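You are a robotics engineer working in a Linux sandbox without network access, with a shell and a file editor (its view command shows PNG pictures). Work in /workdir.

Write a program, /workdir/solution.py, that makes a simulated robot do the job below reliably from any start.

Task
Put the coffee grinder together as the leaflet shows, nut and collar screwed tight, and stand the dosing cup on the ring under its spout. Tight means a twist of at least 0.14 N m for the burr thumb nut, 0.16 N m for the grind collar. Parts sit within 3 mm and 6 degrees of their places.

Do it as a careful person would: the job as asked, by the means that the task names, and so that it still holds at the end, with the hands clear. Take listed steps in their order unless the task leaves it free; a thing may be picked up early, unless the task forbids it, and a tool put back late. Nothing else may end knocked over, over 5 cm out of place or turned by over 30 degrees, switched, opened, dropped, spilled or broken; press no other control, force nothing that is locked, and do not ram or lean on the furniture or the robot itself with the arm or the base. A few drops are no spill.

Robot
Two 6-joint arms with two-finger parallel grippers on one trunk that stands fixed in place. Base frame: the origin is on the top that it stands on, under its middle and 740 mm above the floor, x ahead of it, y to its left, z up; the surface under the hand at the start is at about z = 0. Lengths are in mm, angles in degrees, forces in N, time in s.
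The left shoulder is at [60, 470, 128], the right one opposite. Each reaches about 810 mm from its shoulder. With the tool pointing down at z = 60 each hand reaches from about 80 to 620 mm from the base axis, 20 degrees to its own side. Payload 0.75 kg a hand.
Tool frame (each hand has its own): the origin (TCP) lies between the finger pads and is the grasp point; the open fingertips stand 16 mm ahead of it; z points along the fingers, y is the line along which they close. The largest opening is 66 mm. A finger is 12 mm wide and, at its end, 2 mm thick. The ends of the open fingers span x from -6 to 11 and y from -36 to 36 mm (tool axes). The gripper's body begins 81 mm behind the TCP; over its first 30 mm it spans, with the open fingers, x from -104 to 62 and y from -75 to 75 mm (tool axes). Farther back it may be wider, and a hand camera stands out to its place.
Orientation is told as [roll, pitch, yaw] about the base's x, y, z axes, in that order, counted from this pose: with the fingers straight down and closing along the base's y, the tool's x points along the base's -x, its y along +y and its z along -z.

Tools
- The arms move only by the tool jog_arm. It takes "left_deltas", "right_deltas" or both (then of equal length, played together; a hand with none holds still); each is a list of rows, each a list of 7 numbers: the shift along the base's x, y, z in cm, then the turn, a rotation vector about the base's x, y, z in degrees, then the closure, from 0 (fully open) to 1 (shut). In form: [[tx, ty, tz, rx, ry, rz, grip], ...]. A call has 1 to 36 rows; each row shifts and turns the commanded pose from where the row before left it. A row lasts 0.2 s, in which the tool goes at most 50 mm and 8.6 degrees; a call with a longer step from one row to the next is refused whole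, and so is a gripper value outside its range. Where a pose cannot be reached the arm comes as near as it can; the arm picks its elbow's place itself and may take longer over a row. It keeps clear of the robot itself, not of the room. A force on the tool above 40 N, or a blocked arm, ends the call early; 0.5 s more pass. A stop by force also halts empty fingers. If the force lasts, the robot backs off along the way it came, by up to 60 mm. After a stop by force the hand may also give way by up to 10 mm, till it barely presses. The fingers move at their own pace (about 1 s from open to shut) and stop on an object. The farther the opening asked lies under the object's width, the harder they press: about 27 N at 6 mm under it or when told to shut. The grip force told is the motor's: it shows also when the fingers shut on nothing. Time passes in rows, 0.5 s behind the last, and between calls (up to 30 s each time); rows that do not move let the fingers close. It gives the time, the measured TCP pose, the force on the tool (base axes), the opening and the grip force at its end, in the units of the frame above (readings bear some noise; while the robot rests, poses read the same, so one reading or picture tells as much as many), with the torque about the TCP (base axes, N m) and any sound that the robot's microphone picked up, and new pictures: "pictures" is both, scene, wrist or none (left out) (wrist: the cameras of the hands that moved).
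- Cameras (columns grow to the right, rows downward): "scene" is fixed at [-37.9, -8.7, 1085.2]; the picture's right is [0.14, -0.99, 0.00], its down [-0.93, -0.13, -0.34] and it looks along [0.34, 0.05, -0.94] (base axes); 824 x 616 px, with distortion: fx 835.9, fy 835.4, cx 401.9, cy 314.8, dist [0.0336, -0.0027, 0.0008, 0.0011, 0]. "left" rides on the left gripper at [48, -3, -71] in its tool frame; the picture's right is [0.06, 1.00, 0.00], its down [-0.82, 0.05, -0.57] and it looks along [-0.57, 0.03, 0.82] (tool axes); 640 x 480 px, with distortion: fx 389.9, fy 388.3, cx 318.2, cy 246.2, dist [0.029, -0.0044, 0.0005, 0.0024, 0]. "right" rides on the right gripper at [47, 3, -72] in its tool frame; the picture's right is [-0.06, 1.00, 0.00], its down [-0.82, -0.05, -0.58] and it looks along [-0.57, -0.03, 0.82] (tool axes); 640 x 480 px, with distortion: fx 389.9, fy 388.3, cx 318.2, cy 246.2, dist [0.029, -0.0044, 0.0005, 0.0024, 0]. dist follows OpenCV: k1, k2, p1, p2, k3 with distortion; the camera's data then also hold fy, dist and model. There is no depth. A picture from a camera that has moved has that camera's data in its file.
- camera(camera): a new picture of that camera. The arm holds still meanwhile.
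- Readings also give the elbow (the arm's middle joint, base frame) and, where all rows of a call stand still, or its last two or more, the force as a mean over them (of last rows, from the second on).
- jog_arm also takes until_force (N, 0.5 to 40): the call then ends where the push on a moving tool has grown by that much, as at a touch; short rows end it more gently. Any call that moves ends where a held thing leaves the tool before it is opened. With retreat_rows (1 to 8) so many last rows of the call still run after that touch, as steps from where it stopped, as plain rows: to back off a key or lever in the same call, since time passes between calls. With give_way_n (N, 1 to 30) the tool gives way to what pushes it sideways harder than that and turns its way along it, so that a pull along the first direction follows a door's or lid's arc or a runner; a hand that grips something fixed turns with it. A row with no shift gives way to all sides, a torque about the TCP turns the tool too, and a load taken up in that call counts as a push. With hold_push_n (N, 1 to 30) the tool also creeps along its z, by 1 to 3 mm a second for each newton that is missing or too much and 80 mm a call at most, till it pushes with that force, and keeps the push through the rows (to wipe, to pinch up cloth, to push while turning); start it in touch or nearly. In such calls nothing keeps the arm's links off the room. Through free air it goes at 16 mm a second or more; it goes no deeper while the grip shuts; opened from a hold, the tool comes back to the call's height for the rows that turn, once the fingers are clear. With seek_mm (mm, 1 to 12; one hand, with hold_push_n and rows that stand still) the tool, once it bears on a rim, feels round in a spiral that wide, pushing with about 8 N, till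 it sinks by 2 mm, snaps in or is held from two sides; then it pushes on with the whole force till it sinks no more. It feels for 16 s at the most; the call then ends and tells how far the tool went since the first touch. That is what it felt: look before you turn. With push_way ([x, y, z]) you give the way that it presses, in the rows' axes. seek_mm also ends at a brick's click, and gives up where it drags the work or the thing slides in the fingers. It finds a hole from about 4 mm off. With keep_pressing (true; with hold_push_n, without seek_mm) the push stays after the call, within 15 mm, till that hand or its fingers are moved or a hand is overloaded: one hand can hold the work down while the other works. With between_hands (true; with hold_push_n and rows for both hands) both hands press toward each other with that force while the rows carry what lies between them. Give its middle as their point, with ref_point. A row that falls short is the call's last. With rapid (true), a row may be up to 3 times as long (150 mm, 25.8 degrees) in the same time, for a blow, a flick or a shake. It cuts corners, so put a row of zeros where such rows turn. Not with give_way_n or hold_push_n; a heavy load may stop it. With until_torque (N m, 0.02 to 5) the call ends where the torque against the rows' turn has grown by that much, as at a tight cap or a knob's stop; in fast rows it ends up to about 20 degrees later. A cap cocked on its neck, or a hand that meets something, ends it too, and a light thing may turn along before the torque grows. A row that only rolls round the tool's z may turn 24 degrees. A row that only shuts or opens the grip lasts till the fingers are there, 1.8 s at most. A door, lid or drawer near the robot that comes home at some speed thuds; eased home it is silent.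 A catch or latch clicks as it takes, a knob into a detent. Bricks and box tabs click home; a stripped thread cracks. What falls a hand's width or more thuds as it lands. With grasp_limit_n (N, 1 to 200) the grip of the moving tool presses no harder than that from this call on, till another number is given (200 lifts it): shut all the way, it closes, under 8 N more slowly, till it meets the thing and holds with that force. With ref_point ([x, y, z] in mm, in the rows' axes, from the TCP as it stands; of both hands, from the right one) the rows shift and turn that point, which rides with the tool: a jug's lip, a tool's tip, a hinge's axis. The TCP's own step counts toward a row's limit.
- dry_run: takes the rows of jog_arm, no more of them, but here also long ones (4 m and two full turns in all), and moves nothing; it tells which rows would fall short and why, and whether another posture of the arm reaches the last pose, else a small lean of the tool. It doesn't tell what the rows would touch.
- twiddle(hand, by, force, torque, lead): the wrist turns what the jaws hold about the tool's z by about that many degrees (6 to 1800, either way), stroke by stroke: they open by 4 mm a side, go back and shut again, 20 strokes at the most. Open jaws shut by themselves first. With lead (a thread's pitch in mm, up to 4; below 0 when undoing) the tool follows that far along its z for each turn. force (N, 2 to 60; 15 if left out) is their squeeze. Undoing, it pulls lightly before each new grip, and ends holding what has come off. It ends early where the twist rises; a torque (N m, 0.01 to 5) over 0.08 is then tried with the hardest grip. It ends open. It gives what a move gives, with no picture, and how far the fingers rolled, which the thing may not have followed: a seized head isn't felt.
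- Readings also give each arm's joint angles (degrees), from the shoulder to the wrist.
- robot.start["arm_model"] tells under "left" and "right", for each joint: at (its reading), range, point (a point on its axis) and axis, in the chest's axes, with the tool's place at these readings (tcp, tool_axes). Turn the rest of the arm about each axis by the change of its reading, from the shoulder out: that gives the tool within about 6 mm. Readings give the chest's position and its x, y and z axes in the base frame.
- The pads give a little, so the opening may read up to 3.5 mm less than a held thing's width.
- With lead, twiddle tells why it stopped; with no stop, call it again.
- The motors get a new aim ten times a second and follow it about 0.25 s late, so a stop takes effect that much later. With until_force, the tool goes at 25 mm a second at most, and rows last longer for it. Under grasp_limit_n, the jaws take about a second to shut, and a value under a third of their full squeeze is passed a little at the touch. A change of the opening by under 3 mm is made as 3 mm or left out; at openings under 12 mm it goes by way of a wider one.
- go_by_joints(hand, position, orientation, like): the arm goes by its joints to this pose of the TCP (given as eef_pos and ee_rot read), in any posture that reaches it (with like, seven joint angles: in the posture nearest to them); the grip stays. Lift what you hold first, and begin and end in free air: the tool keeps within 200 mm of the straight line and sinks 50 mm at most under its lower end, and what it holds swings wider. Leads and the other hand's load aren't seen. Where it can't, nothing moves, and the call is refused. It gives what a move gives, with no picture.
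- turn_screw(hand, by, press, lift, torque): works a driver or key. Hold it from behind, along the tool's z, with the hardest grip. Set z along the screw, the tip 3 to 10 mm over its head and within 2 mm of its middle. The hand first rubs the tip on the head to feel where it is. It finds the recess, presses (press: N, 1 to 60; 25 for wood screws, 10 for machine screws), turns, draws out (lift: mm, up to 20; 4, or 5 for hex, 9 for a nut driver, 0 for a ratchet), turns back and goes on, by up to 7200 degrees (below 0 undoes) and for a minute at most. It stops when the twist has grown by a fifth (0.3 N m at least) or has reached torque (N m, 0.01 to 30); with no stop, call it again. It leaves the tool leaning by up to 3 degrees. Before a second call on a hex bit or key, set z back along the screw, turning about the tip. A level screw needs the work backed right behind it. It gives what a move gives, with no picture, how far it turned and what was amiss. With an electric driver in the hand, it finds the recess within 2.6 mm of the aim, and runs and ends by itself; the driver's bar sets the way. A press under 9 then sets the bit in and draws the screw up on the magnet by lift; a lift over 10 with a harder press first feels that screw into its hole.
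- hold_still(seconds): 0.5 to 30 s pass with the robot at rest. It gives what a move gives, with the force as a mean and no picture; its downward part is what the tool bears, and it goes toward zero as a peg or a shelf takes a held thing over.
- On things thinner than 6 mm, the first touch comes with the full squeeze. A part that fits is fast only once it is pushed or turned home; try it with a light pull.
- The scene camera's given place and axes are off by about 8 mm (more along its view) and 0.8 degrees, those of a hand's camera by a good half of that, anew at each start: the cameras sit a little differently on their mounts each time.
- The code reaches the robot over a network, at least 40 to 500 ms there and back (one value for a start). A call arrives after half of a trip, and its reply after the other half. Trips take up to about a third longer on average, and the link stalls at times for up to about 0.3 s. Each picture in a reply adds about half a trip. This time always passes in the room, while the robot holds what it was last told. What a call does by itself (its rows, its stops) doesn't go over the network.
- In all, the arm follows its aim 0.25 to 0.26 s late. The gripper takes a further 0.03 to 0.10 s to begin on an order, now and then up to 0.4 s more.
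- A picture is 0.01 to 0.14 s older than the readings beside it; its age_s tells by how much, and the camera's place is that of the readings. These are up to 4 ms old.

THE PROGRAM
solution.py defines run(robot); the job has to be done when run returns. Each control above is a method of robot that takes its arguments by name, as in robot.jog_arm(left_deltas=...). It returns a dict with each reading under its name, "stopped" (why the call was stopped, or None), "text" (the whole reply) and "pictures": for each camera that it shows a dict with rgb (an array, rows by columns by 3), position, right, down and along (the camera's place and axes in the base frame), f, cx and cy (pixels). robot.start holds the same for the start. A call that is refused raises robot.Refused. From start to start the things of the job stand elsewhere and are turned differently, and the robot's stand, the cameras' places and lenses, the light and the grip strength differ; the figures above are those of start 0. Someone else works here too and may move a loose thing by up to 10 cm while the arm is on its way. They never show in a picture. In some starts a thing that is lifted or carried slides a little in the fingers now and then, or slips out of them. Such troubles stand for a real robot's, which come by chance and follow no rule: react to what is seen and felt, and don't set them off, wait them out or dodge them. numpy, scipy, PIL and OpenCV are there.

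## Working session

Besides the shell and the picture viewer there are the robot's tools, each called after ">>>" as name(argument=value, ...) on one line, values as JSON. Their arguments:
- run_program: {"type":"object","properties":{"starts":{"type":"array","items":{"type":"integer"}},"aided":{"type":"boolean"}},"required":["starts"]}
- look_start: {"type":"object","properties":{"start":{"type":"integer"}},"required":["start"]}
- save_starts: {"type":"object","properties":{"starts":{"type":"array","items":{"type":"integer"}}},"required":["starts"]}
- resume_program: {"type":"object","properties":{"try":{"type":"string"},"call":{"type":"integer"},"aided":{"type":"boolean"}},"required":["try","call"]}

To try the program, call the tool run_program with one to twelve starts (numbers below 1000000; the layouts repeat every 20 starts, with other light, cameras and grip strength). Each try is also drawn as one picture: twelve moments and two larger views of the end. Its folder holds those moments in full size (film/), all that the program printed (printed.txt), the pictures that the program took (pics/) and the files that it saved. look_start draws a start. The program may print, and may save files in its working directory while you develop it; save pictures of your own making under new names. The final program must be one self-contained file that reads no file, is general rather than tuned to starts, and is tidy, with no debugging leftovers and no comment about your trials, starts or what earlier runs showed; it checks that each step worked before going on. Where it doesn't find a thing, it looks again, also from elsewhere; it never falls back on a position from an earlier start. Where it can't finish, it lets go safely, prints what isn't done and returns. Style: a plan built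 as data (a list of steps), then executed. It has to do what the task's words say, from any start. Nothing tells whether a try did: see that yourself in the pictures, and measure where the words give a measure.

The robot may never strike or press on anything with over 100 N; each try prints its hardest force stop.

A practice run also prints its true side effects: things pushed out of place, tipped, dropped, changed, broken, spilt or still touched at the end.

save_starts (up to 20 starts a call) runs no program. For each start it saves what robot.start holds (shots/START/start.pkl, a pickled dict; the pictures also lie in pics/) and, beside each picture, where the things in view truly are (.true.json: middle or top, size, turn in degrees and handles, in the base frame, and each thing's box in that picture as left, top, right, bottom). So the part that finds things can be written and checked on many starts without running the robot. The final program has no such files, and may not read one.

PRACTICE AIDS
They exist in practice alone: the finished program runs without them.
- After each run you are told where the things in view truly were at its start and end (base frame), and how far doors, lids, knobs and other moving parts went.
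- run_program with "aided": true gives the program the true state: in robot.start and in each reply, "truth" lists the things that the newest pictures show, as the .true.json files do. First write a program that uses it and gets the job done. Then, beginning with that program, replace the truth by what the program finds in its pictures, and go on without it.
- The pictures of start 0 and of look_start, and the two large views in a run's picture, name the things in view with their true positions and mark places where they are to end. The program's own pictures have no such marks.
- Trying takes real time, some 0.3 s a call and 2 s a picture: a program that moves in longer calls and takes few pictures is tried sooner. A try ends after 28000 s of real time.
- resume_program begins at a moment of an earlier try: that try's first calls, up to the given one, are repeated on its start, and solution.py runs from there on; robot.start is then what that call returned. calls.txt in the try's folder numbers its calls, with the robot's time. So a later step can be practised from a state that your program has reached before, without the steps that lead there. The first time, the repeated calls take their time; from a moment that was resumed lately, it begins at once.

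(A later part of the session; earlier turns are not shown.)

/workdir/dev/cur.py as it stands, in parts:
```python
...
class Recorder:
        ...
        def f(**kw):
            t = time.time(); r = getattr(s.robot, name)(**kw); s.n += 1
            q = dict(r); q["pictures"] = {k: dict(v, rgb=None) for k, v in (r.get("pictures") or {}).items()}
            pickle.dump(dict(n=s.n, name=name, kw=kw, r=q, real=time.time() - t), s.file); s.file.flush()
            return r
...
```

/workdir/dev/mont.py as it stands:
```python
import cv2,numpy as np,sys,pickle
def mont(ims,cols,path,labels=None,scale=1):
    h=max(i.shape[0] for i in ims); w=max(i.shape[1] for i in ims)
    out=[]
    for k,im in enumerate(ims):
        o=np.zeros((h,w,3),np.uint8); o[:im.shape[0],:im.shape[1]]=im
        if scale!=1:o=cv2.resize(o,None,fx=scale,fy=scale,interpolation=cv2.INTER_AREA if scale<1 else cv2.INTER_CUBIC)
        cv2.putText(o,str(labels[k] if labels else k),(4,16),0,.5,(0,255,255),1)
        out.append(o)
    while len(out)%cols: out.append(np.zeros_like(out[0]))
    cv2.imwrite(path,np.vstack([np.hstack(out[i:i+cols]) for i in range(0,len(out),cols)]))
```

>>> run_program(starts=[402,404,407,408,410,411,412,413,414,416,418,419])

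```text
start 402: the program ran to its end; ended at 2018 s after 1128 calls; force stops 0; side effects: none; picture: runs/056_start402/film.png
truly, at the start (base frame, mm): coffee grinder middle [280.0, 3.0, 85.0], turned -84.0 degrees; burr spring middle [400.0, 246.0, 13.0], turned -124.0 degrees; burr spring middle [247.0, 252.0, 13.0], turned -135.0 degrees; burr spring middle [483.0, -44.0, 13.0], turned 105.0 degrees; cone burr middle [382.0, 175.0, 17.0], turned 143.0 degrees; ring burr middle [224.0, 176.0, 15.0], turned 127.0 degrees; bean hopper middle [180.0, -171.0, 34.0], turned 78.0 degrees; hopper lid middle [41.0, -290.0, 14.0], turned -1.0 degrees; dosing cup middle [78.0, -93.0, 29.0], turned -10.0 degrees; burr thumb nut middle [278.0, 465.0, 8.0], turned 140.0 degrees; grind collar middle [284.0, -370.0, 26.0], turned -22.0 degrees; spring block middle [320.0, 225.0, 8.0], turned -90.0 degrees; grinder leaflet middle [547.0, 327.0, 133.0], turned -91.0 degrees
truly, at the end (base frame, mm): coffee grinder middle [280.0, 3.0, 85.0], turned -84.0 degrees; bean hopper middle [307.0, 6.0, 211.0], turned 92.0 degrees; hopper lid middle [307.0, 6.0, 252.0], turned 45.0 degrees; dosing cup middle [215.0, -3.0, 39.0], turned -122.0 degrees; grind collar middle [308.0, 6.0, 163.0], turned 50.0 degrees; spring block middle [320.0, 225.0, 8.0], turned -90.0 degrees; grinder leaflet middle [547.0, 327.0, 133.0], turned -91.0 degrees
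The grinder is assembled and the cup stands under its spout.

start 404: the program ran to its end; ended at 2410 s after 1327 calls; force stops 0; side effects: none; picture: runs/056_start404/film.png
truly, at the start (base frame, mm): coffee grinder middle [201.0, 65.0, 85.0], turned 179.0 degrees; burr spring middle [-5.0, 256.0, 13.0], turned -105.0 degrees; burr spring middle [61.0, 224.0, 13.0], turned 119.0 degrees; burr spring middle [157.0, 210.0, 13.0], turned 74.0 degrees; cone burr middle [213.0, -146.0, 17.0], turned 89.0 degrees; ring burr middle [224.0, 423.0, 15.0], turned 59.0 degrees; bean hopper middle [284.0, -333.0, 34.0], turned 45.0 degrees; hopper lid middle [115.0, -217.0, 14.0], turned -100.0 degrees; dosing cup middle [123.0, -122.0, 29.0], turned 113.0 degrees; burr thumb nut middle [181.0, 354.0, 8.0], turned -63.0 degrees; grind collar middle [385.0, -203.0, 26.0], turned 163.0 degrees; grinder leaflet middle [494.0, 250.0, 133.0], turned -84.0 degrees; spring block middle [270.0, 275.0, 8.0], turned -90.0 degrees
truly, at the end (base frame, mm): coffee grinder middle [201.0, 65.0, 85.0], turned 179.0 degrees; bean hopper middle [201.0, 37.0, 211.0], turned 86.0 degrees; hopper lid middle [201.0, 37.0, 252.0], turned -104.0 degrees; dosing cup middle [202.0, 130.0, 39.0], turned 55.0 degrees; grind collar middle [201.0, 37.0, 163.0], turned -133.0 degrees; spring block middle [270.0, 275.0, 8.0], turned -90.0 degrees; grinder leaflet middle [494.0, 250.0, 133.0], turned -84.0 degrees
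The grinder is assembled and the cup stands under its spout.

start 407: the program ran to its end; ended at 1792 s after 1253 calls; force stops 0; side effects: none; picture: runs/056_start407/film.png
truly, at the start (base frame, mm): coffee grinder middle [236.0, 122.0, 85.0], turned -83.0 degrees; burr spring middle [351.0, 1.0, 13.0], turned 18.0 degrees; burr spring middle [263.0, 412.0, 13.0], turned -123.0 degrees; burr spring middle [74.0, 186.0, 13.0], turned 146.0 degrees; cone burr middle [403.0, 187.0, 17.0], turned -165.0 degrees; ring burr middle [255.0, 509.0, 15.0], turned 93.0 degrees; bean hopper middle [296.0, -283.0, 34.0], turned -1.0 degrees; hopper lid middle [390.0, -142.0, 14.0], turned 74.0 degrees; dosing cup middle [459.0, 21.0, 29.0], turned 126.0 degrees; burr thumb nut middle [232.0, 295.0, 8.0], turned 71.0 degrees; grind collar middle [274.0, -130.0, 26.0], turned -81.0 degrees; spring block middle [320.0, 325.0, 8.0], turned -90.0 degrees; grinder leaflet middle [555.0, 370.0, 133.0], turned -91.0 degrees
truly, at the end (base frame, mm): coffee grinder middle [237.0, 127.0, 85.0], turned -86.0 degrees; bean hopper middle [265.0, 130.0, 211.0], turned 119.0 degrees; hopper lid middle [254.0, 143.0, 242.0], turned -71.0 degrees; dosing cup middle [171.0, 122.0, 39.0], turned 94.0 degrees; grind collar middle [265.0, 129.0, 163.0], turned -63.0 degrees; spring block middle [320.0, 325.0, 8.0], turned -90.0 degrees; grinder leaflet middle [555.0, 370.0, 133.0], turned -91.0 degrees
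The grinder is assembled and the cup stands under its spout.

start 408: the program ran to its end; ended at 1650 s after 1108 calls; force stops 0; side effects: none; picture: runs/056_start408/film.png
truly, at the start (base frame, mm): coffee grinder middle [281.0, 126.0, 85.0], turned -99.0 degrees; burr spring middle [131.0, 157.0, 13.0], turned -73.0 degrees; burr spring middle [420.0, 255.0, 13.0], turned 22.0 degrees; burr spring middle [245.0, 251.0, 13.0], turned 69.0 degrees; cone burr middle [455.0, 39.0, 17.0], turned 112.0 degrees; ring burr middle [219.0, 335.0, 15.0], turned 49.0 degrees; bean hopper middle [473.0, -166.0, 34.0], turned -17.0 degrees; hopper lid middle [192.0, -186.0, 14.0], turned -132.0 degrees; dosing cup middle [336.0, -13.0, 29.0], turned 95.0 degrees; burr thumb nut middle [310.0, -83.0, 8.0], turned 39.0 degrees; grind collar middle [335.0, -178.0, 26.0], turned 108.0 degrees; spring block middle [370.0, 325.0, 8.0], turned -90.0 degrees; grinder leaflet middle [592.0, 385.0, 133.0], turned -88.0 degrees
truly, at the end (base frame, mm): coffee grinder middle [281.0, 126.0, 85.0], turned -99.0 degrees; bean hopper middle [308.0, 121.0, 211.0], turned -38.0 degrees; hopper lid middle [308.0, 121.0, 252.0], turned -106.0 degrees; dosing cup middle [216.0, 136.0, 39.0], turned 62.0 degrees; grind collar middle [308.0, 122.0, 163.0], turned 130.0 degrees; spring block middle [370.0, 325.0, 8.0], turned -90.0 degrees; grinder leaflet middle [592.0, 385.0, 133.0], turned -88.0 degrees
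The grinder is assembled and the cup stands under its spout.

start 410: the program ran to its end; ended at 1734 s after 1050 calls; force stops 0; side effects: none; picture: runs/056_start410/film.png
truly, at the start (base frame, mm): coffee grinder middle [362.0, 50.0, 85.0], turned -90.0 degrees; burr spring middle [541.0, 65.0, 13.0], turned 61.0 degrees; burr spring middle [389.0, -56.0, 13.0], turned -175.0 degrees; burr spring middle [348.0, 169.0, 13.0], turned 47.0 degrees; cone burr middle [178.0, 98.0, 17.0], turned -175.0 degrees; ring burr middle [400.0, 471.0, 15.0], turned -56.0 degrees; bean hopper middle [192.0, -174.0, 34.0], turned -176.0 degrees; hopper lid middle [338.0, -152.0, 14.0], turned -56.0 degrees; dosing cup middle [366.0, -334.0, 29.0], turned -29.0 degrees; burr thumb nut middle [474.0, 247.0, 8.0], turned 154.0 degrees; grind collar middle [508.0, -82.0, 26.0], turned -9.0 degrees; spring block middle [420.0, 275.0, 8.0], turned -90.0 degrees
truly, at the end (base frame, mm): coffee grinder middle [362.0, 50.0, 85.0], turned -90.0 degrees; bean hopper middle [390.0, 50.0, 211.0], turned -152.0 degrees; hopper lid middle [390.0, 50.0, 252.0], turned -40.0 degrees; dosing cup middle [297.0, 50.0, 39.0], turned -44.0 degrees; grind collar middle [390.0, 50.0, 163.0], turned 10.0 degrees; spring block middle [420.0, 275.0, 8.0], turned -90.0 degrees
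The grinder is assembled and the cup stands under its spout.

start 411: the program ran to its end; ended at 1815 s after 1131 calls; force stops 0; side effects: none; picture: runs/056_start411/film.png
truly, at the start (base frame, mm): coffee grinder middle [325.0, 117.0, 85.0], turned 92.0 degrees; burr spring middle [180.0, 73.0, 13.0], turned 104.0 degrees; burr spring middle [297.0, 227.0, 13.0], turned 58.0 degrees; burr spring middle [447.0, 217.0, 13.0], turned -178.0 degrees; cone burr middle [193.0, 280.0, 17.0], turned 106.0 degrees; ring burr middle [290.0, 296.0, 15.0], turned 128.0 degrees; bean hopper middle [444.0, -182.0, 34.0], turned -28.0 degrees; hopper lid middle [503.0, 40.0, 14.0], turned -49.0 degrees; dosing cup middle [170.0, -30.0, 29.0], turned -53.0 degrees; burr thumb nut middle [59.0, 298.0, 8.0], turned 11.0 degrees; grind collar middle [330.0, -195.0, 26.0], turned 98.0 degrees; spring block middle [370.0, 275.0, 8.0], turned -90.0 degrees; grinder leaflet middle [606.0, 360.0, 133.0], turned -92.0 degrees
truly, at the end (base frame, mm): coffee grinder middle [326.0, 116.0, 85.0], turned 92.0 degrees; bean hopper middle [298.0, 116.0, 211.0], turned 58.0 degrees; hopper lid middle [298.0, 115.0, 252.0], turned -43.0 degrees; dosing cup middle [390.0, 118.0, 39.0], turned -179.0 degrees; grind collar middle [298.0, 115.0, 163.0], turned 122.0 degrees; spring block middle [370.0, 275.0, 8.0], turned -90.0 degrees; grinder leaflet middle [606.0, 360.0, 133.0], turned -92.0 degrees
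The grinder is assembled and the cup stands under its spout.

start 412: the program ran to its end; ended at 2027 s after 1228 calls; force stops 0; side effects: none; picture: runs/056_start412/film.png
truly, at the start (base frame, mm): coffee grinder middle [232.0, 35.0, 85.0], turned -90.0 degrees; burr spring middle [384.0, 141.0, 13.0], turned -2.0 degrees; burr spring middle [428.0, 269.0, 13.0], turned -61.0 degrees; burr spring middle [415.0, 374.0, 13.0], turned -26.0 degrees; cone burr middle [67.0, 40.0, 17.0], turned 175.0 degrees; ring burr middle [217.0, 256.0, 15.0], turned 62.0 degrees; bean hopper middle [169.0, -86.0, 34.0], turned 112.0 degrees; hopper lid middle [476.0, 6.0, 14.0], turned -7.0 degrees; dosing cup middle [250.0, -265.0, 29.0], turned 35.0 degrees; burr thumb nut middle [39.0, 147.0, 8.0], turned 78.0 degrees; grind collar middle [444.0, -263.0, 26.0], turned -77.0 degrees; spring block middle [320.0, 275.0, 8.0], turned -90.0 degrees; grinder leaflet middle [554.0, 323.0, 133.0], turned -92.0 degrees
truly, at the end (base frame, mm): coffee grinder middle [232.0, 35.0, 85.0], turned -90.0 degrees; bean hopper middle [259.0, 36.0, 211.0], turned 106.0 degrees; hopper lid middle [259.0, 36.0, 252.0], turned -32.0 degrees; dosing cup middle [167.0, 35.0, 39.0], turned -18.0 degrees; grind collar middle [260.0, 35.0, 163.0], turned -12.0 degrees; spring block middle [320.0, 275.0, 8.0], turned -90.0 degrees; grinder leaflet middle [554.0, 323.0, 133.0], turned -92.0 degrees
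The grinder is assembled and the cup stands under its spout.

start 413: the program ran to its end; ended at 2025 s after 1403 calls; force stops 0; side effects: none; picture: runs/056_start413/film.png
truly, at the start (base frame, mm): coffee grinder middle [502.0, -21.0, 85.0], turned 72.0 degrees; burr spring middle [326.0, 189.0, 13.0], turned -24.0 degrees; burr spring middle [236.0, 234.0, 13.0], turned -171.0 degrees; burr spring middle [254.0, 299.0, 13.0], turned -171.0 degrees; cone burr middle [434.0, 367.0, 17.0], turned 132.0 degrees; ring burr middle [266.0, 133.0, 15.0], turned 13.0 degrees; bean hopper middle [453.0, -193.0, 34.0], turned -118.0 degrees; hopper lid middle [423.0, -311.0, 14.0], turned -2.0 degrees; dosing cup middle [279.0, -88.0, 29.0], turned 111.0 degrees; burr thumb nut middle [352.0, 4.0, 8.0], turned 164.0 degrees; grind collar middle [197.0, -239.0, 26.0], turned -62.0 degrees; spring block middle [420.0, 225.0, 8.0], turned -90.0 degrees; grinder leaflet middle [650.0, 307.0, 133.0], turned -94.0 degrees
truly, at the end (base frame, mm): coffee grinder middle [500.0, -23.0, 85.0], turned 72.0 degrees; bean hopper middle [473.0, -15.0, 211.0], turned -61.0 degrees; hopper lid middle [473.0, -15.0, 252.0], turned -54.0 degrees; dosing cup middle [562.0, -42.0, 39.0], turned 77.0 degrees; grind collar middle [473.0, -14.0, 163.0], turned -110.0 degrees; spring block middle [420.0, 225.0, 8.0], turned -90.0 degrees
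The grinder is assembled and the cup stands under its spout.

start 414: the program ran to its end; ended at 2042 s after 1266 calls; force stops 0; side effects: none; picture: runs/056_start414/film.png
truly, at the start (base frame, mm): coffee grinder middle [488.0, -73.0, 85.0], turned 130.0 degrees; burr spring middle [293.0, 129.0, 13.0], turned -112.0 degrees; burr spring middle [501.0, 285.0, 13.0], turned -179.0 degrees; burr spring middle [350.0, 194.0, 13.0], turned 152.0 degrees; cone burr middle [511.0, 359.0, 17.0], turned 179.0 degrees; ring burr middle [132.0, 289.0, 15.0], turned 175.0 degrees; bean hopper middle [485.0, -375.0, 34.0], turned -147.0 degrees; hopper lid middle [537.0, -248.0, 14.0], turned -136.0 degrees; dosing cup middle [130.0, -211.0, 29.0], turned 93.0 degrees; burr thumb nut middle [259.0, 50.0, 8.0], turned -161.0 degrees; grind collar middle [197.0, -90.0, 26.0], turned -165.0 degrees; spring block middle [420.0, 225.0, 8.0], turned -90.0 degrees; grinder leaflet middle [648.0, 343.0, 133.0], turned -92.0 degrees
truly, at the end (base frame, mm): coffee grinder middle [490.0, -71.0, 85.0], turned 132.0 degrees; bean hopper middle [469.0, -89.0, 211.0], turned 100.0 degrees; dosing cup middle [538.0, -28.0, 39.0], turned 108.0 degrees; grind collar middle [469.0, -89.0, 163.0], turned -151.0 degrees; spring block middle [420.0, 225.0, 8.0], turned -90.0 degrees
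The grinder is assembled and the cup stands under its spout.

start 416: the program ran to its end; ended at 1952 s after 1296 calls; force stops 0; side effects: none; picture: runs/056_start416/film.png
truly, at the start (base frame, mm): coffee grinder middle [219.0, 111.0, 85.0], turned -18.0 degrees; burr spring middle [400.0, -85.0, 13.0], turned 1.0 degrees; burr spring middle [385.0, 198.0, 13.0], turned -22.0 degrees; burr spring middle [493.0, 114.0, 13.0], turned -2.0 degrees; cone burr middle [243.0, -110.0, 17.0], turned -8.0 degrees; ring burr middle [394.0, 362.0, 15.0], turned 177.0 degrees; bean hopper middle [120.0, -278.0, 34.0], turned -48.0 degrees; hopper lid middle [633.0, -78.0, 14.0], turned 100.0 degrees; dosing cup middle [419.0, -151.0, 29.0], turned 102.0 degrees; burr thumb nut middle [453.0, 14.0, 8.0], turned 44.0 degrees; grind collar middle [395.0, -283.0, 26.0], turned 30.0 degrees; spring block middle [420.0, 225.0, 8.0], turned -90.0 degrees; grinder leaflet middle [584.0, 385.0, 133.0], turned -97.0 degrees
truly, at the end (base frame, mm): coffee grinder middle [213.0, 110.0, 85.0], turned -22.0 degrees; bean hopper middle [223.0, 135.0, 211.0], turned 58.0 degrees; hopper lid middle [222.0, 135.0, 252.0], turned 147.0 degrees; dosing cup middle [188.0, 49.0, 39.0], turned 140.0 degrees; grind collar middle [223.0, 135.0, 163.0], turned 169.0 degrees; spring block middle [420.0, 225.0, 8.0], turned -90.0 degrees; grinder leaflet middle [584.0, 385.0, 133.0], turned -97.0 degrees
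The grinder is assembled and the cup stands under its spout.

start 418: the program ran to its end; ended at 2128 s after 1239 calls; force stops 0; side effects: none; picture: runs/056_start418/film.png
truly, at the start (base frame, mm): coffee grinder middle [244.0, 27.0, 85.0], turned 95.0 degrees; burr spring middle [501.0, 349.0, 13.0], turned 27.0 degrees; burr spring middle [311.0, 249.0, 13.0], turned 88.0 degrees; burr spring middle [363.0, 333.0, 13.0], turned -38.0 degrees; cone burr middle [166.0, 280.0, 17.0], turned 132.0 degrees; ring burr middle [238.0, 490.0, 15.0], turned -25.0 degrees; bean hopper middle [477.0, -161.0, 34.0], turned 46.0 degrees; hopper lid middle [239.0, -226.0, 14.0], turned 96.0 degrees; dosing cup middle [432.0, 118.0, 29.0], turned -37.0 degrees; burr thumb nut middle [477.0, 253.0, 8.0], turned -108.0 degrees; grind collar middle [477.0, -2.0, 26.0], turned -45.0 degrees; spring block middle [420.0, 325.0, 8.0], turned -90.0 degrees; grinder leaflet middle [644.0, 367.0, 133.0], turned -94.0 degrees
truly, at the end (base frame, mm): coffee grinder middle [244.0, 28.0, 85.0], turned 95.0 degrees; bean hopper middle [216.0, 24.0, 211.0], turned 83.0 degrees; hopper lid middle [217.0, 24.0, 252.0], turned 116.0 degrees; dosing cup middle [309.0, 33.0, 39.0], turned -160.0 degrees; grind collar middle [216.0, 25.0, 163.0], turned 17.0 degrees; spring block middle [420.0, 325.0, 8.0], turned -90.0 degrees
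The grinder is assembled and the cup stands under its spout.

start 419: the program ran to its end; ended at 1874 s after 1159 calls; force stops 0; side effects: none; picture: runs/056_start419/film.png
truly, at the start (base frame, mm): coffee grinder middle [282.0, 87.0, 85.0], turned -85.0 degrees; burr spring middle [345.0, 356.0, 13.0], turned -30.0 degrees; burr spring middle [418.0, 136.0, 13.0], turned 121.0 degrees; burr spring middle [423.0, 92.0, 13.0], turned 87.0 degrees; cone burr middle [242.0, 415.0, 17.0], turned 30.0 degrees; ring burr middle [315.0, 272.0, 15.0], turned 82.0 degrees; bean hopper middle [501.0, -270.0, 34.0], turned -131.0 degrees; hopper lid middle [356.0, -147.0, 14.0], turned -33.0 degrees; dosing cup middle [242.0, -89.0, 29.0], turned 118.0 degrees; burr thumb nut middle [495.0, 185.0, 8.0], turned -70.0 degrees; grind collar middle [492.0, -70.0, 26.0], turned -176.0 degrees; spring block middle [420.0, 275.0, 8.0], turned -90.0 degrees; grinder leaflet middle [643.0, 306.0, 133.0], turned -88.0 degrees
truly, at the end (base frame, mm): coffee grinder middle [283.0, 90.0, 85.0], turned -87.0 degrees; bean hopper middle [311.0, 92.0, 211.0], turned -149.0 degrees; hopper lid middle [311.0, 92.0, 252.0], turned -88.0 degrees; dosing cup middle [218.0, 86.0, 39.0], turned -172.0 degrees; grind collar middle [311.0, 92.0, 163.0], turned -172.0 degrees; spring block middle [420.0, 275.0, 8.0], turned -90.0 degrees
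The grinder is assembled and the cup stands under its spout.
```

```bash
cd /workdir; ls runs/056_start407 runs/056_start407/film; ls runs/056_start407/pics | tail -40; tail -75 runs/056_start407/calls.txt | cut -c1-170; cat dev/m.py
```

```text
runs/056_start407:
calls.txt
film
film.png
pics
printed.txt
solution.py

runs/056_start407/film:
00_0s.png
01_48s.png
02_105s.png
03_169s.png
04_266s.png
05_417s.png
06_639s.png
07_800s.png
08_987s.png
09_1216s.png
10_1496s.png
11_1792s.png
710_right.json
710_right.png
715_left.json
715_left.png
731_left.json
731_left.png
736_left.json
736_left.png
738_left.json
738_left.png
740_left.json
740_left.png
743_left.json
743_left.png
746_left.json
746_left.png
748_left.json
748_left.png
754_left.json
754_left.png
756_left.json
756_left.png
758_left.json
758_left.png
760_right.json
760_right.png
764_left.json
764_left.png
773_left.json
773_left.png
777_left.json
777_left.png
785_left.json
785_left.png
825_left.json
825_left.png
868_left.json
868_left.png
981_left.json
981_left.png
1179 1654.9 s jog_arm
1180 1655.7 s jog_arm
1181 1661.5 s jog_arm
1182 1662.3 s jog_arm
1183 1665.2 s jog_arm
1184 1666.0 s jog_arm
1185 1669.1 s jog_arm
1186 1670.6 s jog_arm
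1187 1671.6 s jog_arm
1188 1672.4 s jog_arm
1189 1674.5 s jog_arm
1190 1675.7 s jog_arm
1191 1676.7 s jog_arm
1192 1677.7 s jog_arm
1193 1679.0 s jog_arm
1194 1680.0 s jog_arm
1195 1681.2 s jog_arm
1196 1682.1 s jog_arm
1197 1683.3 s jog_arm
1198 1685.7 s jog_arm
1199 1686.8 s jog_arm
1200 1687.6 s jog_arm
1201 1689.7 s jog_arm
1202 1690.9 s jog_arm
1203 1692.9 s jog_arm
1204 1694.4 s jog_arm
1205 1695.2 s jog_arm
1206 1703.6 s jog_arm
1207 1704.3 s jog_arm
1208 1706.5 s jog_arm
1209 1707.2 s jog_arm
1210 1710.0 s jog_arm
1211 1710.8 s jog_arm
1212 1712.2 s jog_arm
1213 1713.7 s jog_arm
1214 1714.5 s jog_arm
1215 1716.6 s jog_arm
1216 1717.4 s jog_arm
1217 1718.5 s jog_arm
1218 1719.7 s jog_arm
1219 1720.9 s jog_arm
1220 1721.8 s jog_arm
1221 1723.6 s jog_arm
1222 1724.4 s jog_arm
1223 1726.6 s jog_arm
1224 1727.4 s jog_arm
1225 1734.0 s jog_arm
1226 1734.7 s jog_arm
1227 1742.2 s jog_arm
1228 1743.0 s jog_arm
1229 1750.1 s jog_arm
1230 1752.0 s jog_arm
1231 1752.8 s jog_arm
1232 1756.7 s jog_arm
1233 1757.7 s jog_arm
1234 1759.1 s jog_arm
1235 1760.0 s jog_arm
1236 1761.0 s jog_arm
1237 1763.8 s jog_arm
1238 1764.8 s jog_arm
1239 1765.7 s jog_arm
1240 1766.7 s jog_arm
1241 1767.7 s jog_arm
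1242 1769.0 s jog_arm
1243 1770.0 s jog_arm
1244 1771.2 s jog_arm
1245 1773.0 s jog_arm
1246 1774.1 s jog_arm
1247 1774.9 s jog_arm
1248 1777.6 s jog_arm
1249 1780.4 s jog_arm
1250 1781.2 s jog_arm
1251 1785.3 s jog_arm
1252 1786.0 s jog_arm
1253 1791.8 s jog_arm
"m.py RUN zoom file-prefixes... : montage of a run's pictures, upright"
import sys,glob,cv2,numpy as np
sys.path.insert(0,'/workdir/dev')
from mont import mont
run=glob.glob('/workdir/runs/'+sys.argv[1]+'*')[0];z=float(sys.argv[2]);ims=[];L=[]
for k in sys.argv[3:]:
    f=[f for f in sorted(glob.glob(run+'/pics/%03d_*.png'%int(k)))][0];im=cv2.imread(f)[::-1,::-1];H,W=im.shape[:2];w,h=int(W/z/2),int(H/z/2);cy=H//2+(30 if z>1.2 else 0);im=im[cy-h:cy+h,W//2-w:W//2+w]
    ims.append(cv2.resize((255*(im/255.)**.75).astype(np.uint8),(512,384),interpolation=cv2.INTER_CUBIC));L.append(f.split('/')[-1])
mont(ims,3,'/workdir/pics/a.png',labels=L)
```

View /workdir/runs/056_start407/film.png

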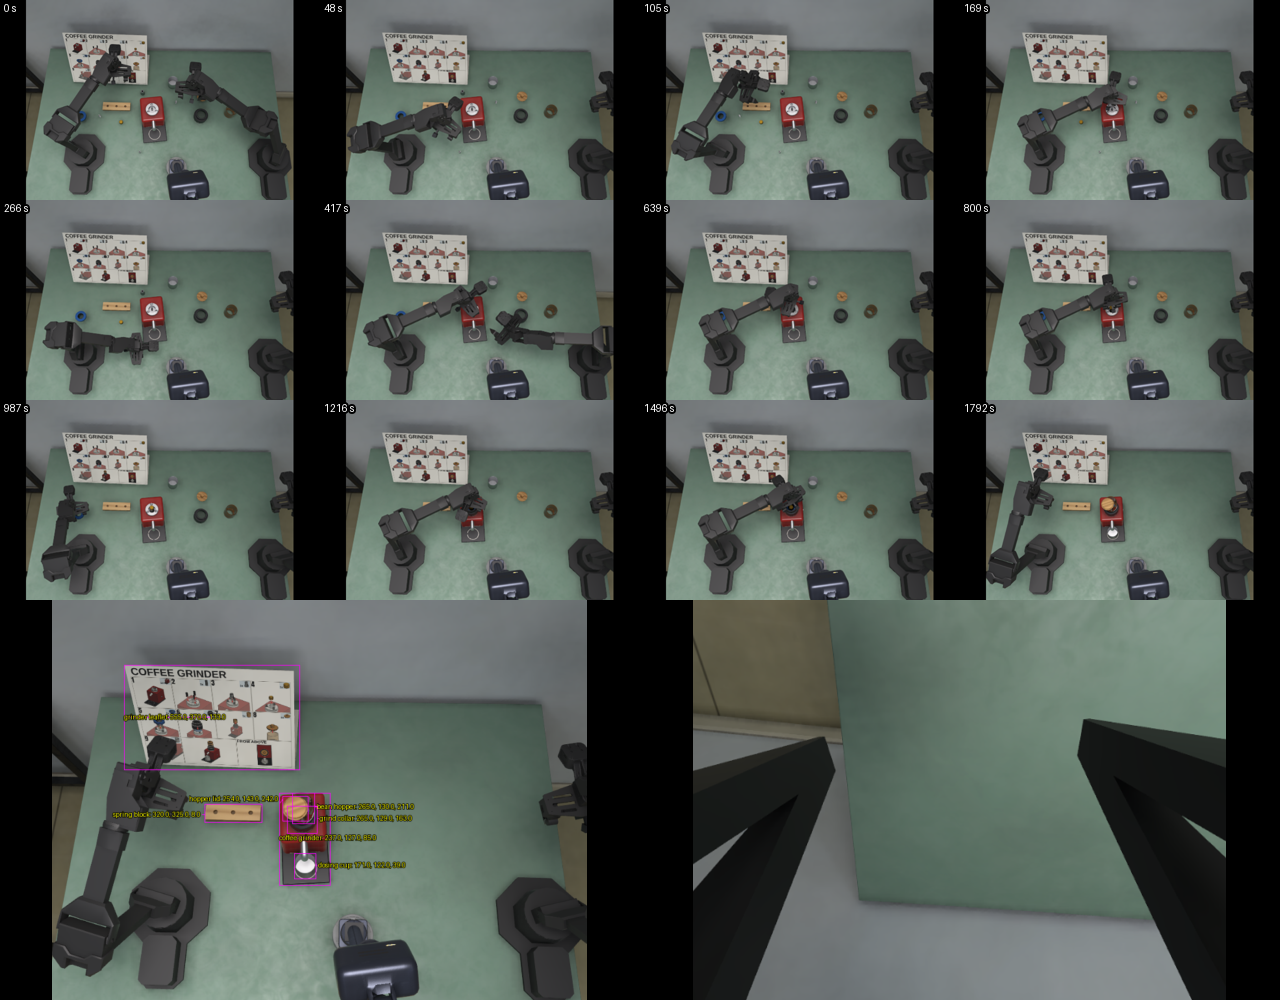

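```bash
cd /workdir; ls runs/056_start407/pics | grep png | sort -n | tail -42 | tr '\n' ' '; ls runs/056_start407/pics | wc -l; sed -n 1,230p src/20_shapes.py | grep -n "LID\|HOPPER" -A3
```

```text
981_left.png 1099_left.png 1167_left.png 1176_left.png 1179_right.png 1181_right.png 1183_right.png 1186_right.png 1189_right.png 1197_right.png 1199_right.png 1201_right.png 1203_left.png 1207_right.png 1222_right.png 1227_right.png 1230_right.png 1232_right.png 1234_right.png 1238_right.png 1240_right.png 1243_right.png 1245_right.png 1248_right.png 1250_left.png 1254_right.png 1266_right.png 1271_right.png 1273_right.png 1275_right.png 1277_right.png 1280_right.png 1282_right.png 1288_right.png 1290_right.png 1292_right.png 1294_left.png 1298_right.png 1303_right.png 1314_right.png 1317_right.png 1319_right.png 344
225:HOPPER = Turned([(15, .5), (20.8, .5), (20.8, 12.1), (28.75, 12.1), (28.75, 67.9), (25.7, 67.9), (25.7, 15)],
226-                rims=[1, 3, 4, 5], sides=[1, 3])
227:LID = Turned([(0, .5), (25.2, .5), (25.2, 7.3), (29, 7.3), (29, 10.2), (8.85, 10.2), (8.85, 25.8), (7, 28), (0, 28)],
228-             rims=[1, 3, 4, 5, 6, 7], sides=[1, 5])
229-CUP = Turned([(0, .3), (27, .3), (26.8, 57.7), (26, 57.7), (24, 2), (0, 2)], rims=[1, 2], sides=[1],
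230-             overturns=False)
```

```bash
cd /workdir; python3 dev/m.py 056_start407 1.0 1222 1227 1230 1232 1234 1238 1240 1243 1245 1248 1250 1254; cp pics/a.png pics/a1.png; python3 dev/m.py 056_start407 1.0 1266 1271 1273 1275 1277 1280 1282 1288 1290 1292 1294 1298; cp pics/a.png pics/a2.png
```

```text
(no output)
```

View /workdir/pics/a1.png

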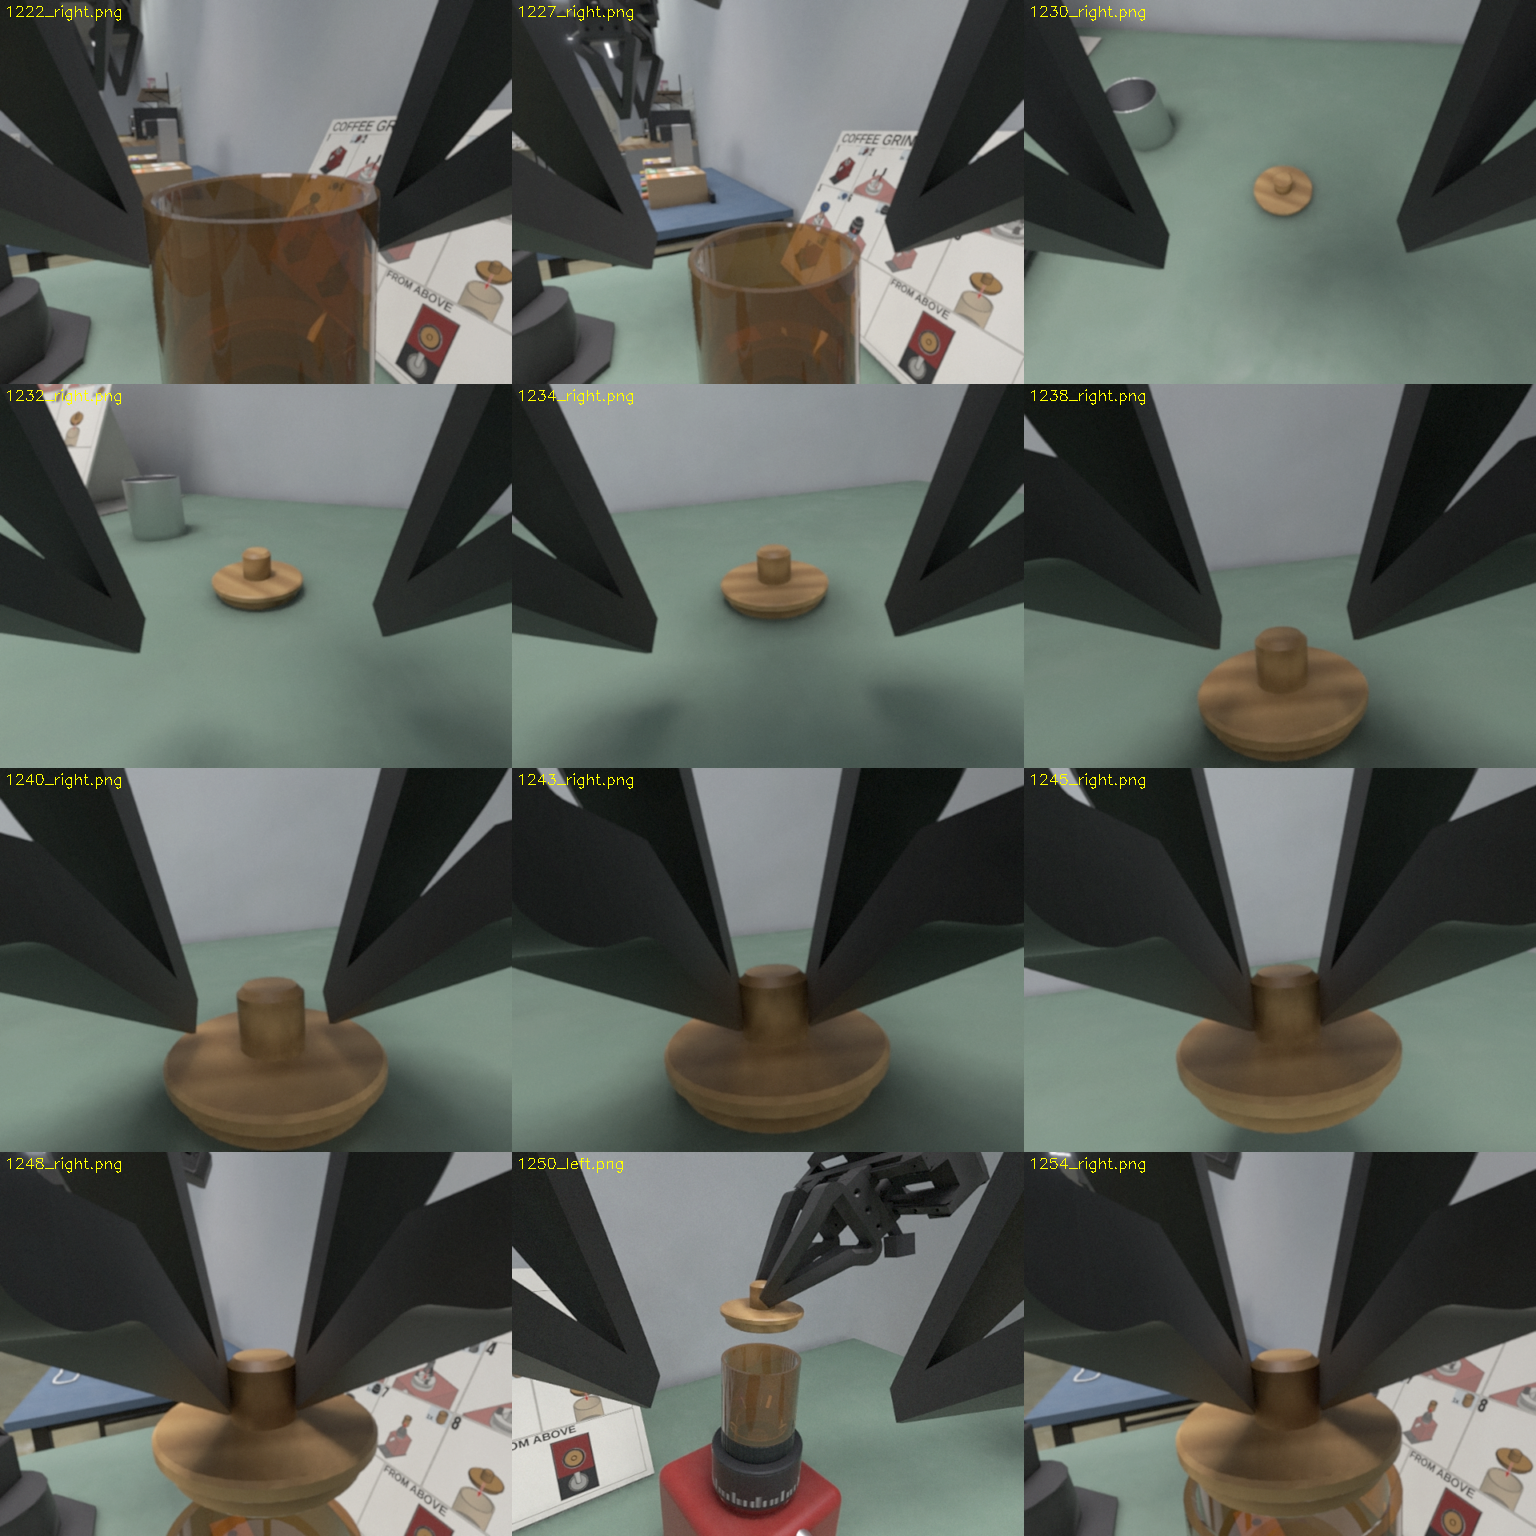

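View /workdir/pics/a2.png

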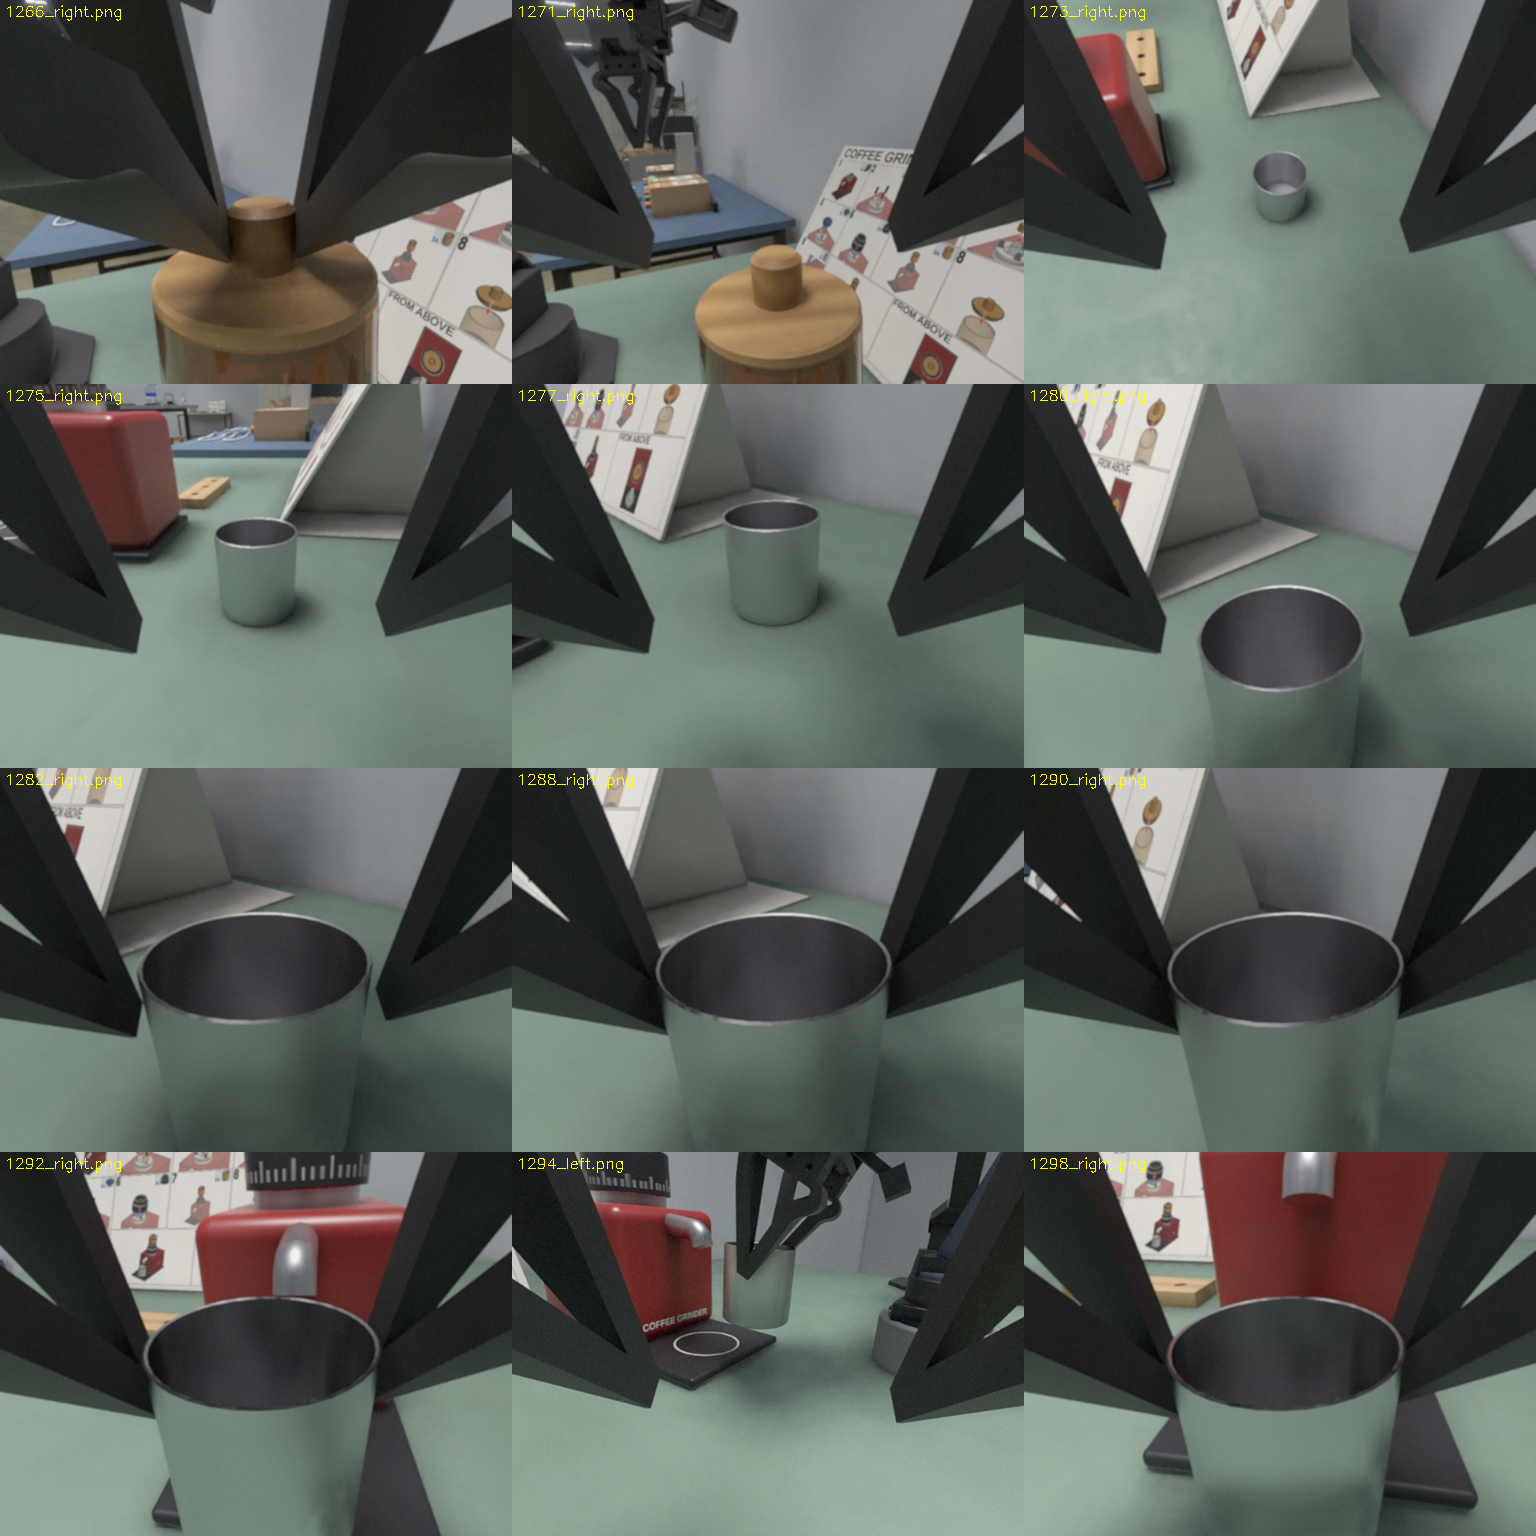

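```bash
cd /workdir; python3 dev/m.py 056_start407 1.0 1303 1314 1317 1319; python3 - <<'E'
import cv2
a=cv2.imread('pics/a.png');f=cv2.imread('runs/056_start407/film/11_1792s.png');print(f.shape)
c=cv2.resize(f[260:260+144*1,280:280+192],(512,384),interpolation=cv2.INTER_CUBIC);a[384:768,512:1024]=c
a[384:768,1024:1536]=cv2.resize(f,(512,384))
cv2.imwrite('pics/a.png',a)
E
sed -n 1165,1260p runs/056_start407/calls.txt | awk '{printf "%s:%s ",$1,$2}'; cat runs/056_start407/pics/1319_right.json; cat dev/off.py | head -40
```

```text
(400, 640, 3)
1165:1633.8 1166:1636.0 1167:1636.8 1168:1639.1 1169:1639.9 1170:1642.4 1171:1643.6 1172:1645.6 1173:1646.4 1174:1648.3 1175:1649.1 1176:1650.2 1177:1651.6 1178:1652.4 1179:1654.9 1180:1655.7 1181:1661.5 1182:1662.3 1183:1665.2 1184:1666.0 1185:1669.1 1186:1670.6 1187:1671.6 1188:1672.4 1189:1674.5 1190:1675.7 1191:1676.7 1192:1677.7 1193:1679.0 1194:1680.0 1195:1681.2 1196:1682.1 1197:1683.3 1198:1685.7 1199:1686.8 1200:1687.6 1201:1689.7 1202:1690.9 1203:1692.9 1204:1694.4 1205:1695.2 1206:1703.6 1207:1704.3 1208:1706.5 1209:1707.2 1210:1710.0 1211:1710.8 1212:1712.2 1213:1713.7 1214:1714.5 1215:1716.6 1216:1717.4 1217:1718.5 1218:1719.7 1219:1720.9 1220:1721.8 1221:1723.6 1222:1724.4 1223:1726.6 1224:1727.4 1225:1734.0 1226:1734.7 1227:1742.2 1228:1743.0 1229:1750.1 1230:1752.0 1231:1752.8 1232:1756.7 1233:1757.7 1234:1759.1 1235:1760.0 1236:1761.0 1237:1763.8 1238:1764.8 1239:1765.7 1240:1766.7 1241:1767.7 1242:1769.0 1243:1770.0 1244:1771.2 1245:1773.0 1246:1774.1 1247:1774.9 1248:1777.6 1249:1780.4 1250:1781.2 1251:1785.3 1252:1786.0 1253:1791.8 {"position": [18.8, 83.9, 127.6], "right": [-0.2603, 0.9652, -0.0262], "down": [0.4692, 0.1501, 0.8703], "along": [0.8439, 0.2143, -0.4919], "f": 389.9, "cx": 318.2, "cy": 246.2, "fy":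 388.3, "dist": [0.029, -0.0044, 0.0005, 0.0024, 0], "model": "radial", "age_s": 0.02}"rebuilds pictures of a final run (no log) from their camera data"
import sys,glob,json,os;sys.path.insert(0,'/workdir/dev')
import numpy as np,cv2
np.set_printoptions(precision=2,suppress=True,linewidth=190)
def files(run):
    return {int(os.path.basename(f).split('_')[0]):f for f in glob.glob(f'/workdir/runs/{run}/pics/*_[lr]*.json')}
def load(M,run,n):
    f=files(run)[n];d=json.load(open(f));h='left' if 'left' in f else 'right';d['rgb']=cv2.imread(f[:-4]+'png')[...,::-1].copy()
    rig=M.Rig(h);R=np.c_[d['right'],d['down'],d['along']];u,_,v=np.linalg.svd(R);cam=M.frame(u@v,d['position'])
    q=M.posture(M.inv(rig.base)@cam@M.inv(rig.design))
    return M.Picture(d,h,{**M.RESTING,h:q})
def picture(M,W,run,n,opening=66):
    p=load(M,run,n);view=M.inv(W.camera(p))
    for h in M.SIDE:
        rig=W.rigs[h];tool=rig.tool(p.joints[h])
        for hull in M.Fingers(opening if h==p.hand else 66).hulls():p.hide(p.free,M.apply(view@tool,hull),4)
        for c in M.limb_balls(rig.frames(p.joints[h]))[0][:9 if h==p.hand else None]:p.hide(p.free,M.apply(view,c+32*M.CUBE),4)
        if h!=p.hand:p.hide(p.free,M.apply(view@tool,M.GRIPPER_BODY),4)
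    return p
def wake(M,run):
    W=M.World();ns=sorted(k for k in files(run) if k)
    for i in (0,2):
        h=load(M,run,ns[i]).hand;place=M.Place(M.Fingers(0),np.eye(4),M.spread(.02,.02,.02,.02),hand=h)
        for n,o,depths in ((ns[i],66,(-12,-6,0,6,12)),(ns[i+1],20,(0,))):
            p=load(M,run,n);seen,cov=W.expect(p,place)
            fit=M.locate(p,M.Fingers(o),[M.shift(d*M.Z)@seen for d in depths],cov,keep=5)
            if fit and fit.support>.45:W.record(p,place,fit);W.adjust()
    return W,ns[4:]
def stock(M,run):
    W,ns=wake(M,run);P=[picture(M,W,run,n) for n in ns[:18]]
    M.find(W,P,W.grinder)
    for t in W.things.values():
        if not t.place:M.find(W,P,t)
    M.find_wall(W,P);return W,P
if __name__=='__main__':
    import lib as M;M.note=lambda *a:print(*a) if a[1:2]==('leaflet',) else None
    W,P=stock(M,sys.argv[1]);print(W.wall)
    for t in W.things.values():print(t.name,t.place and (t.place.pose[:3,3],round(M.bearing(t.place.pose[:3,0]))))
```

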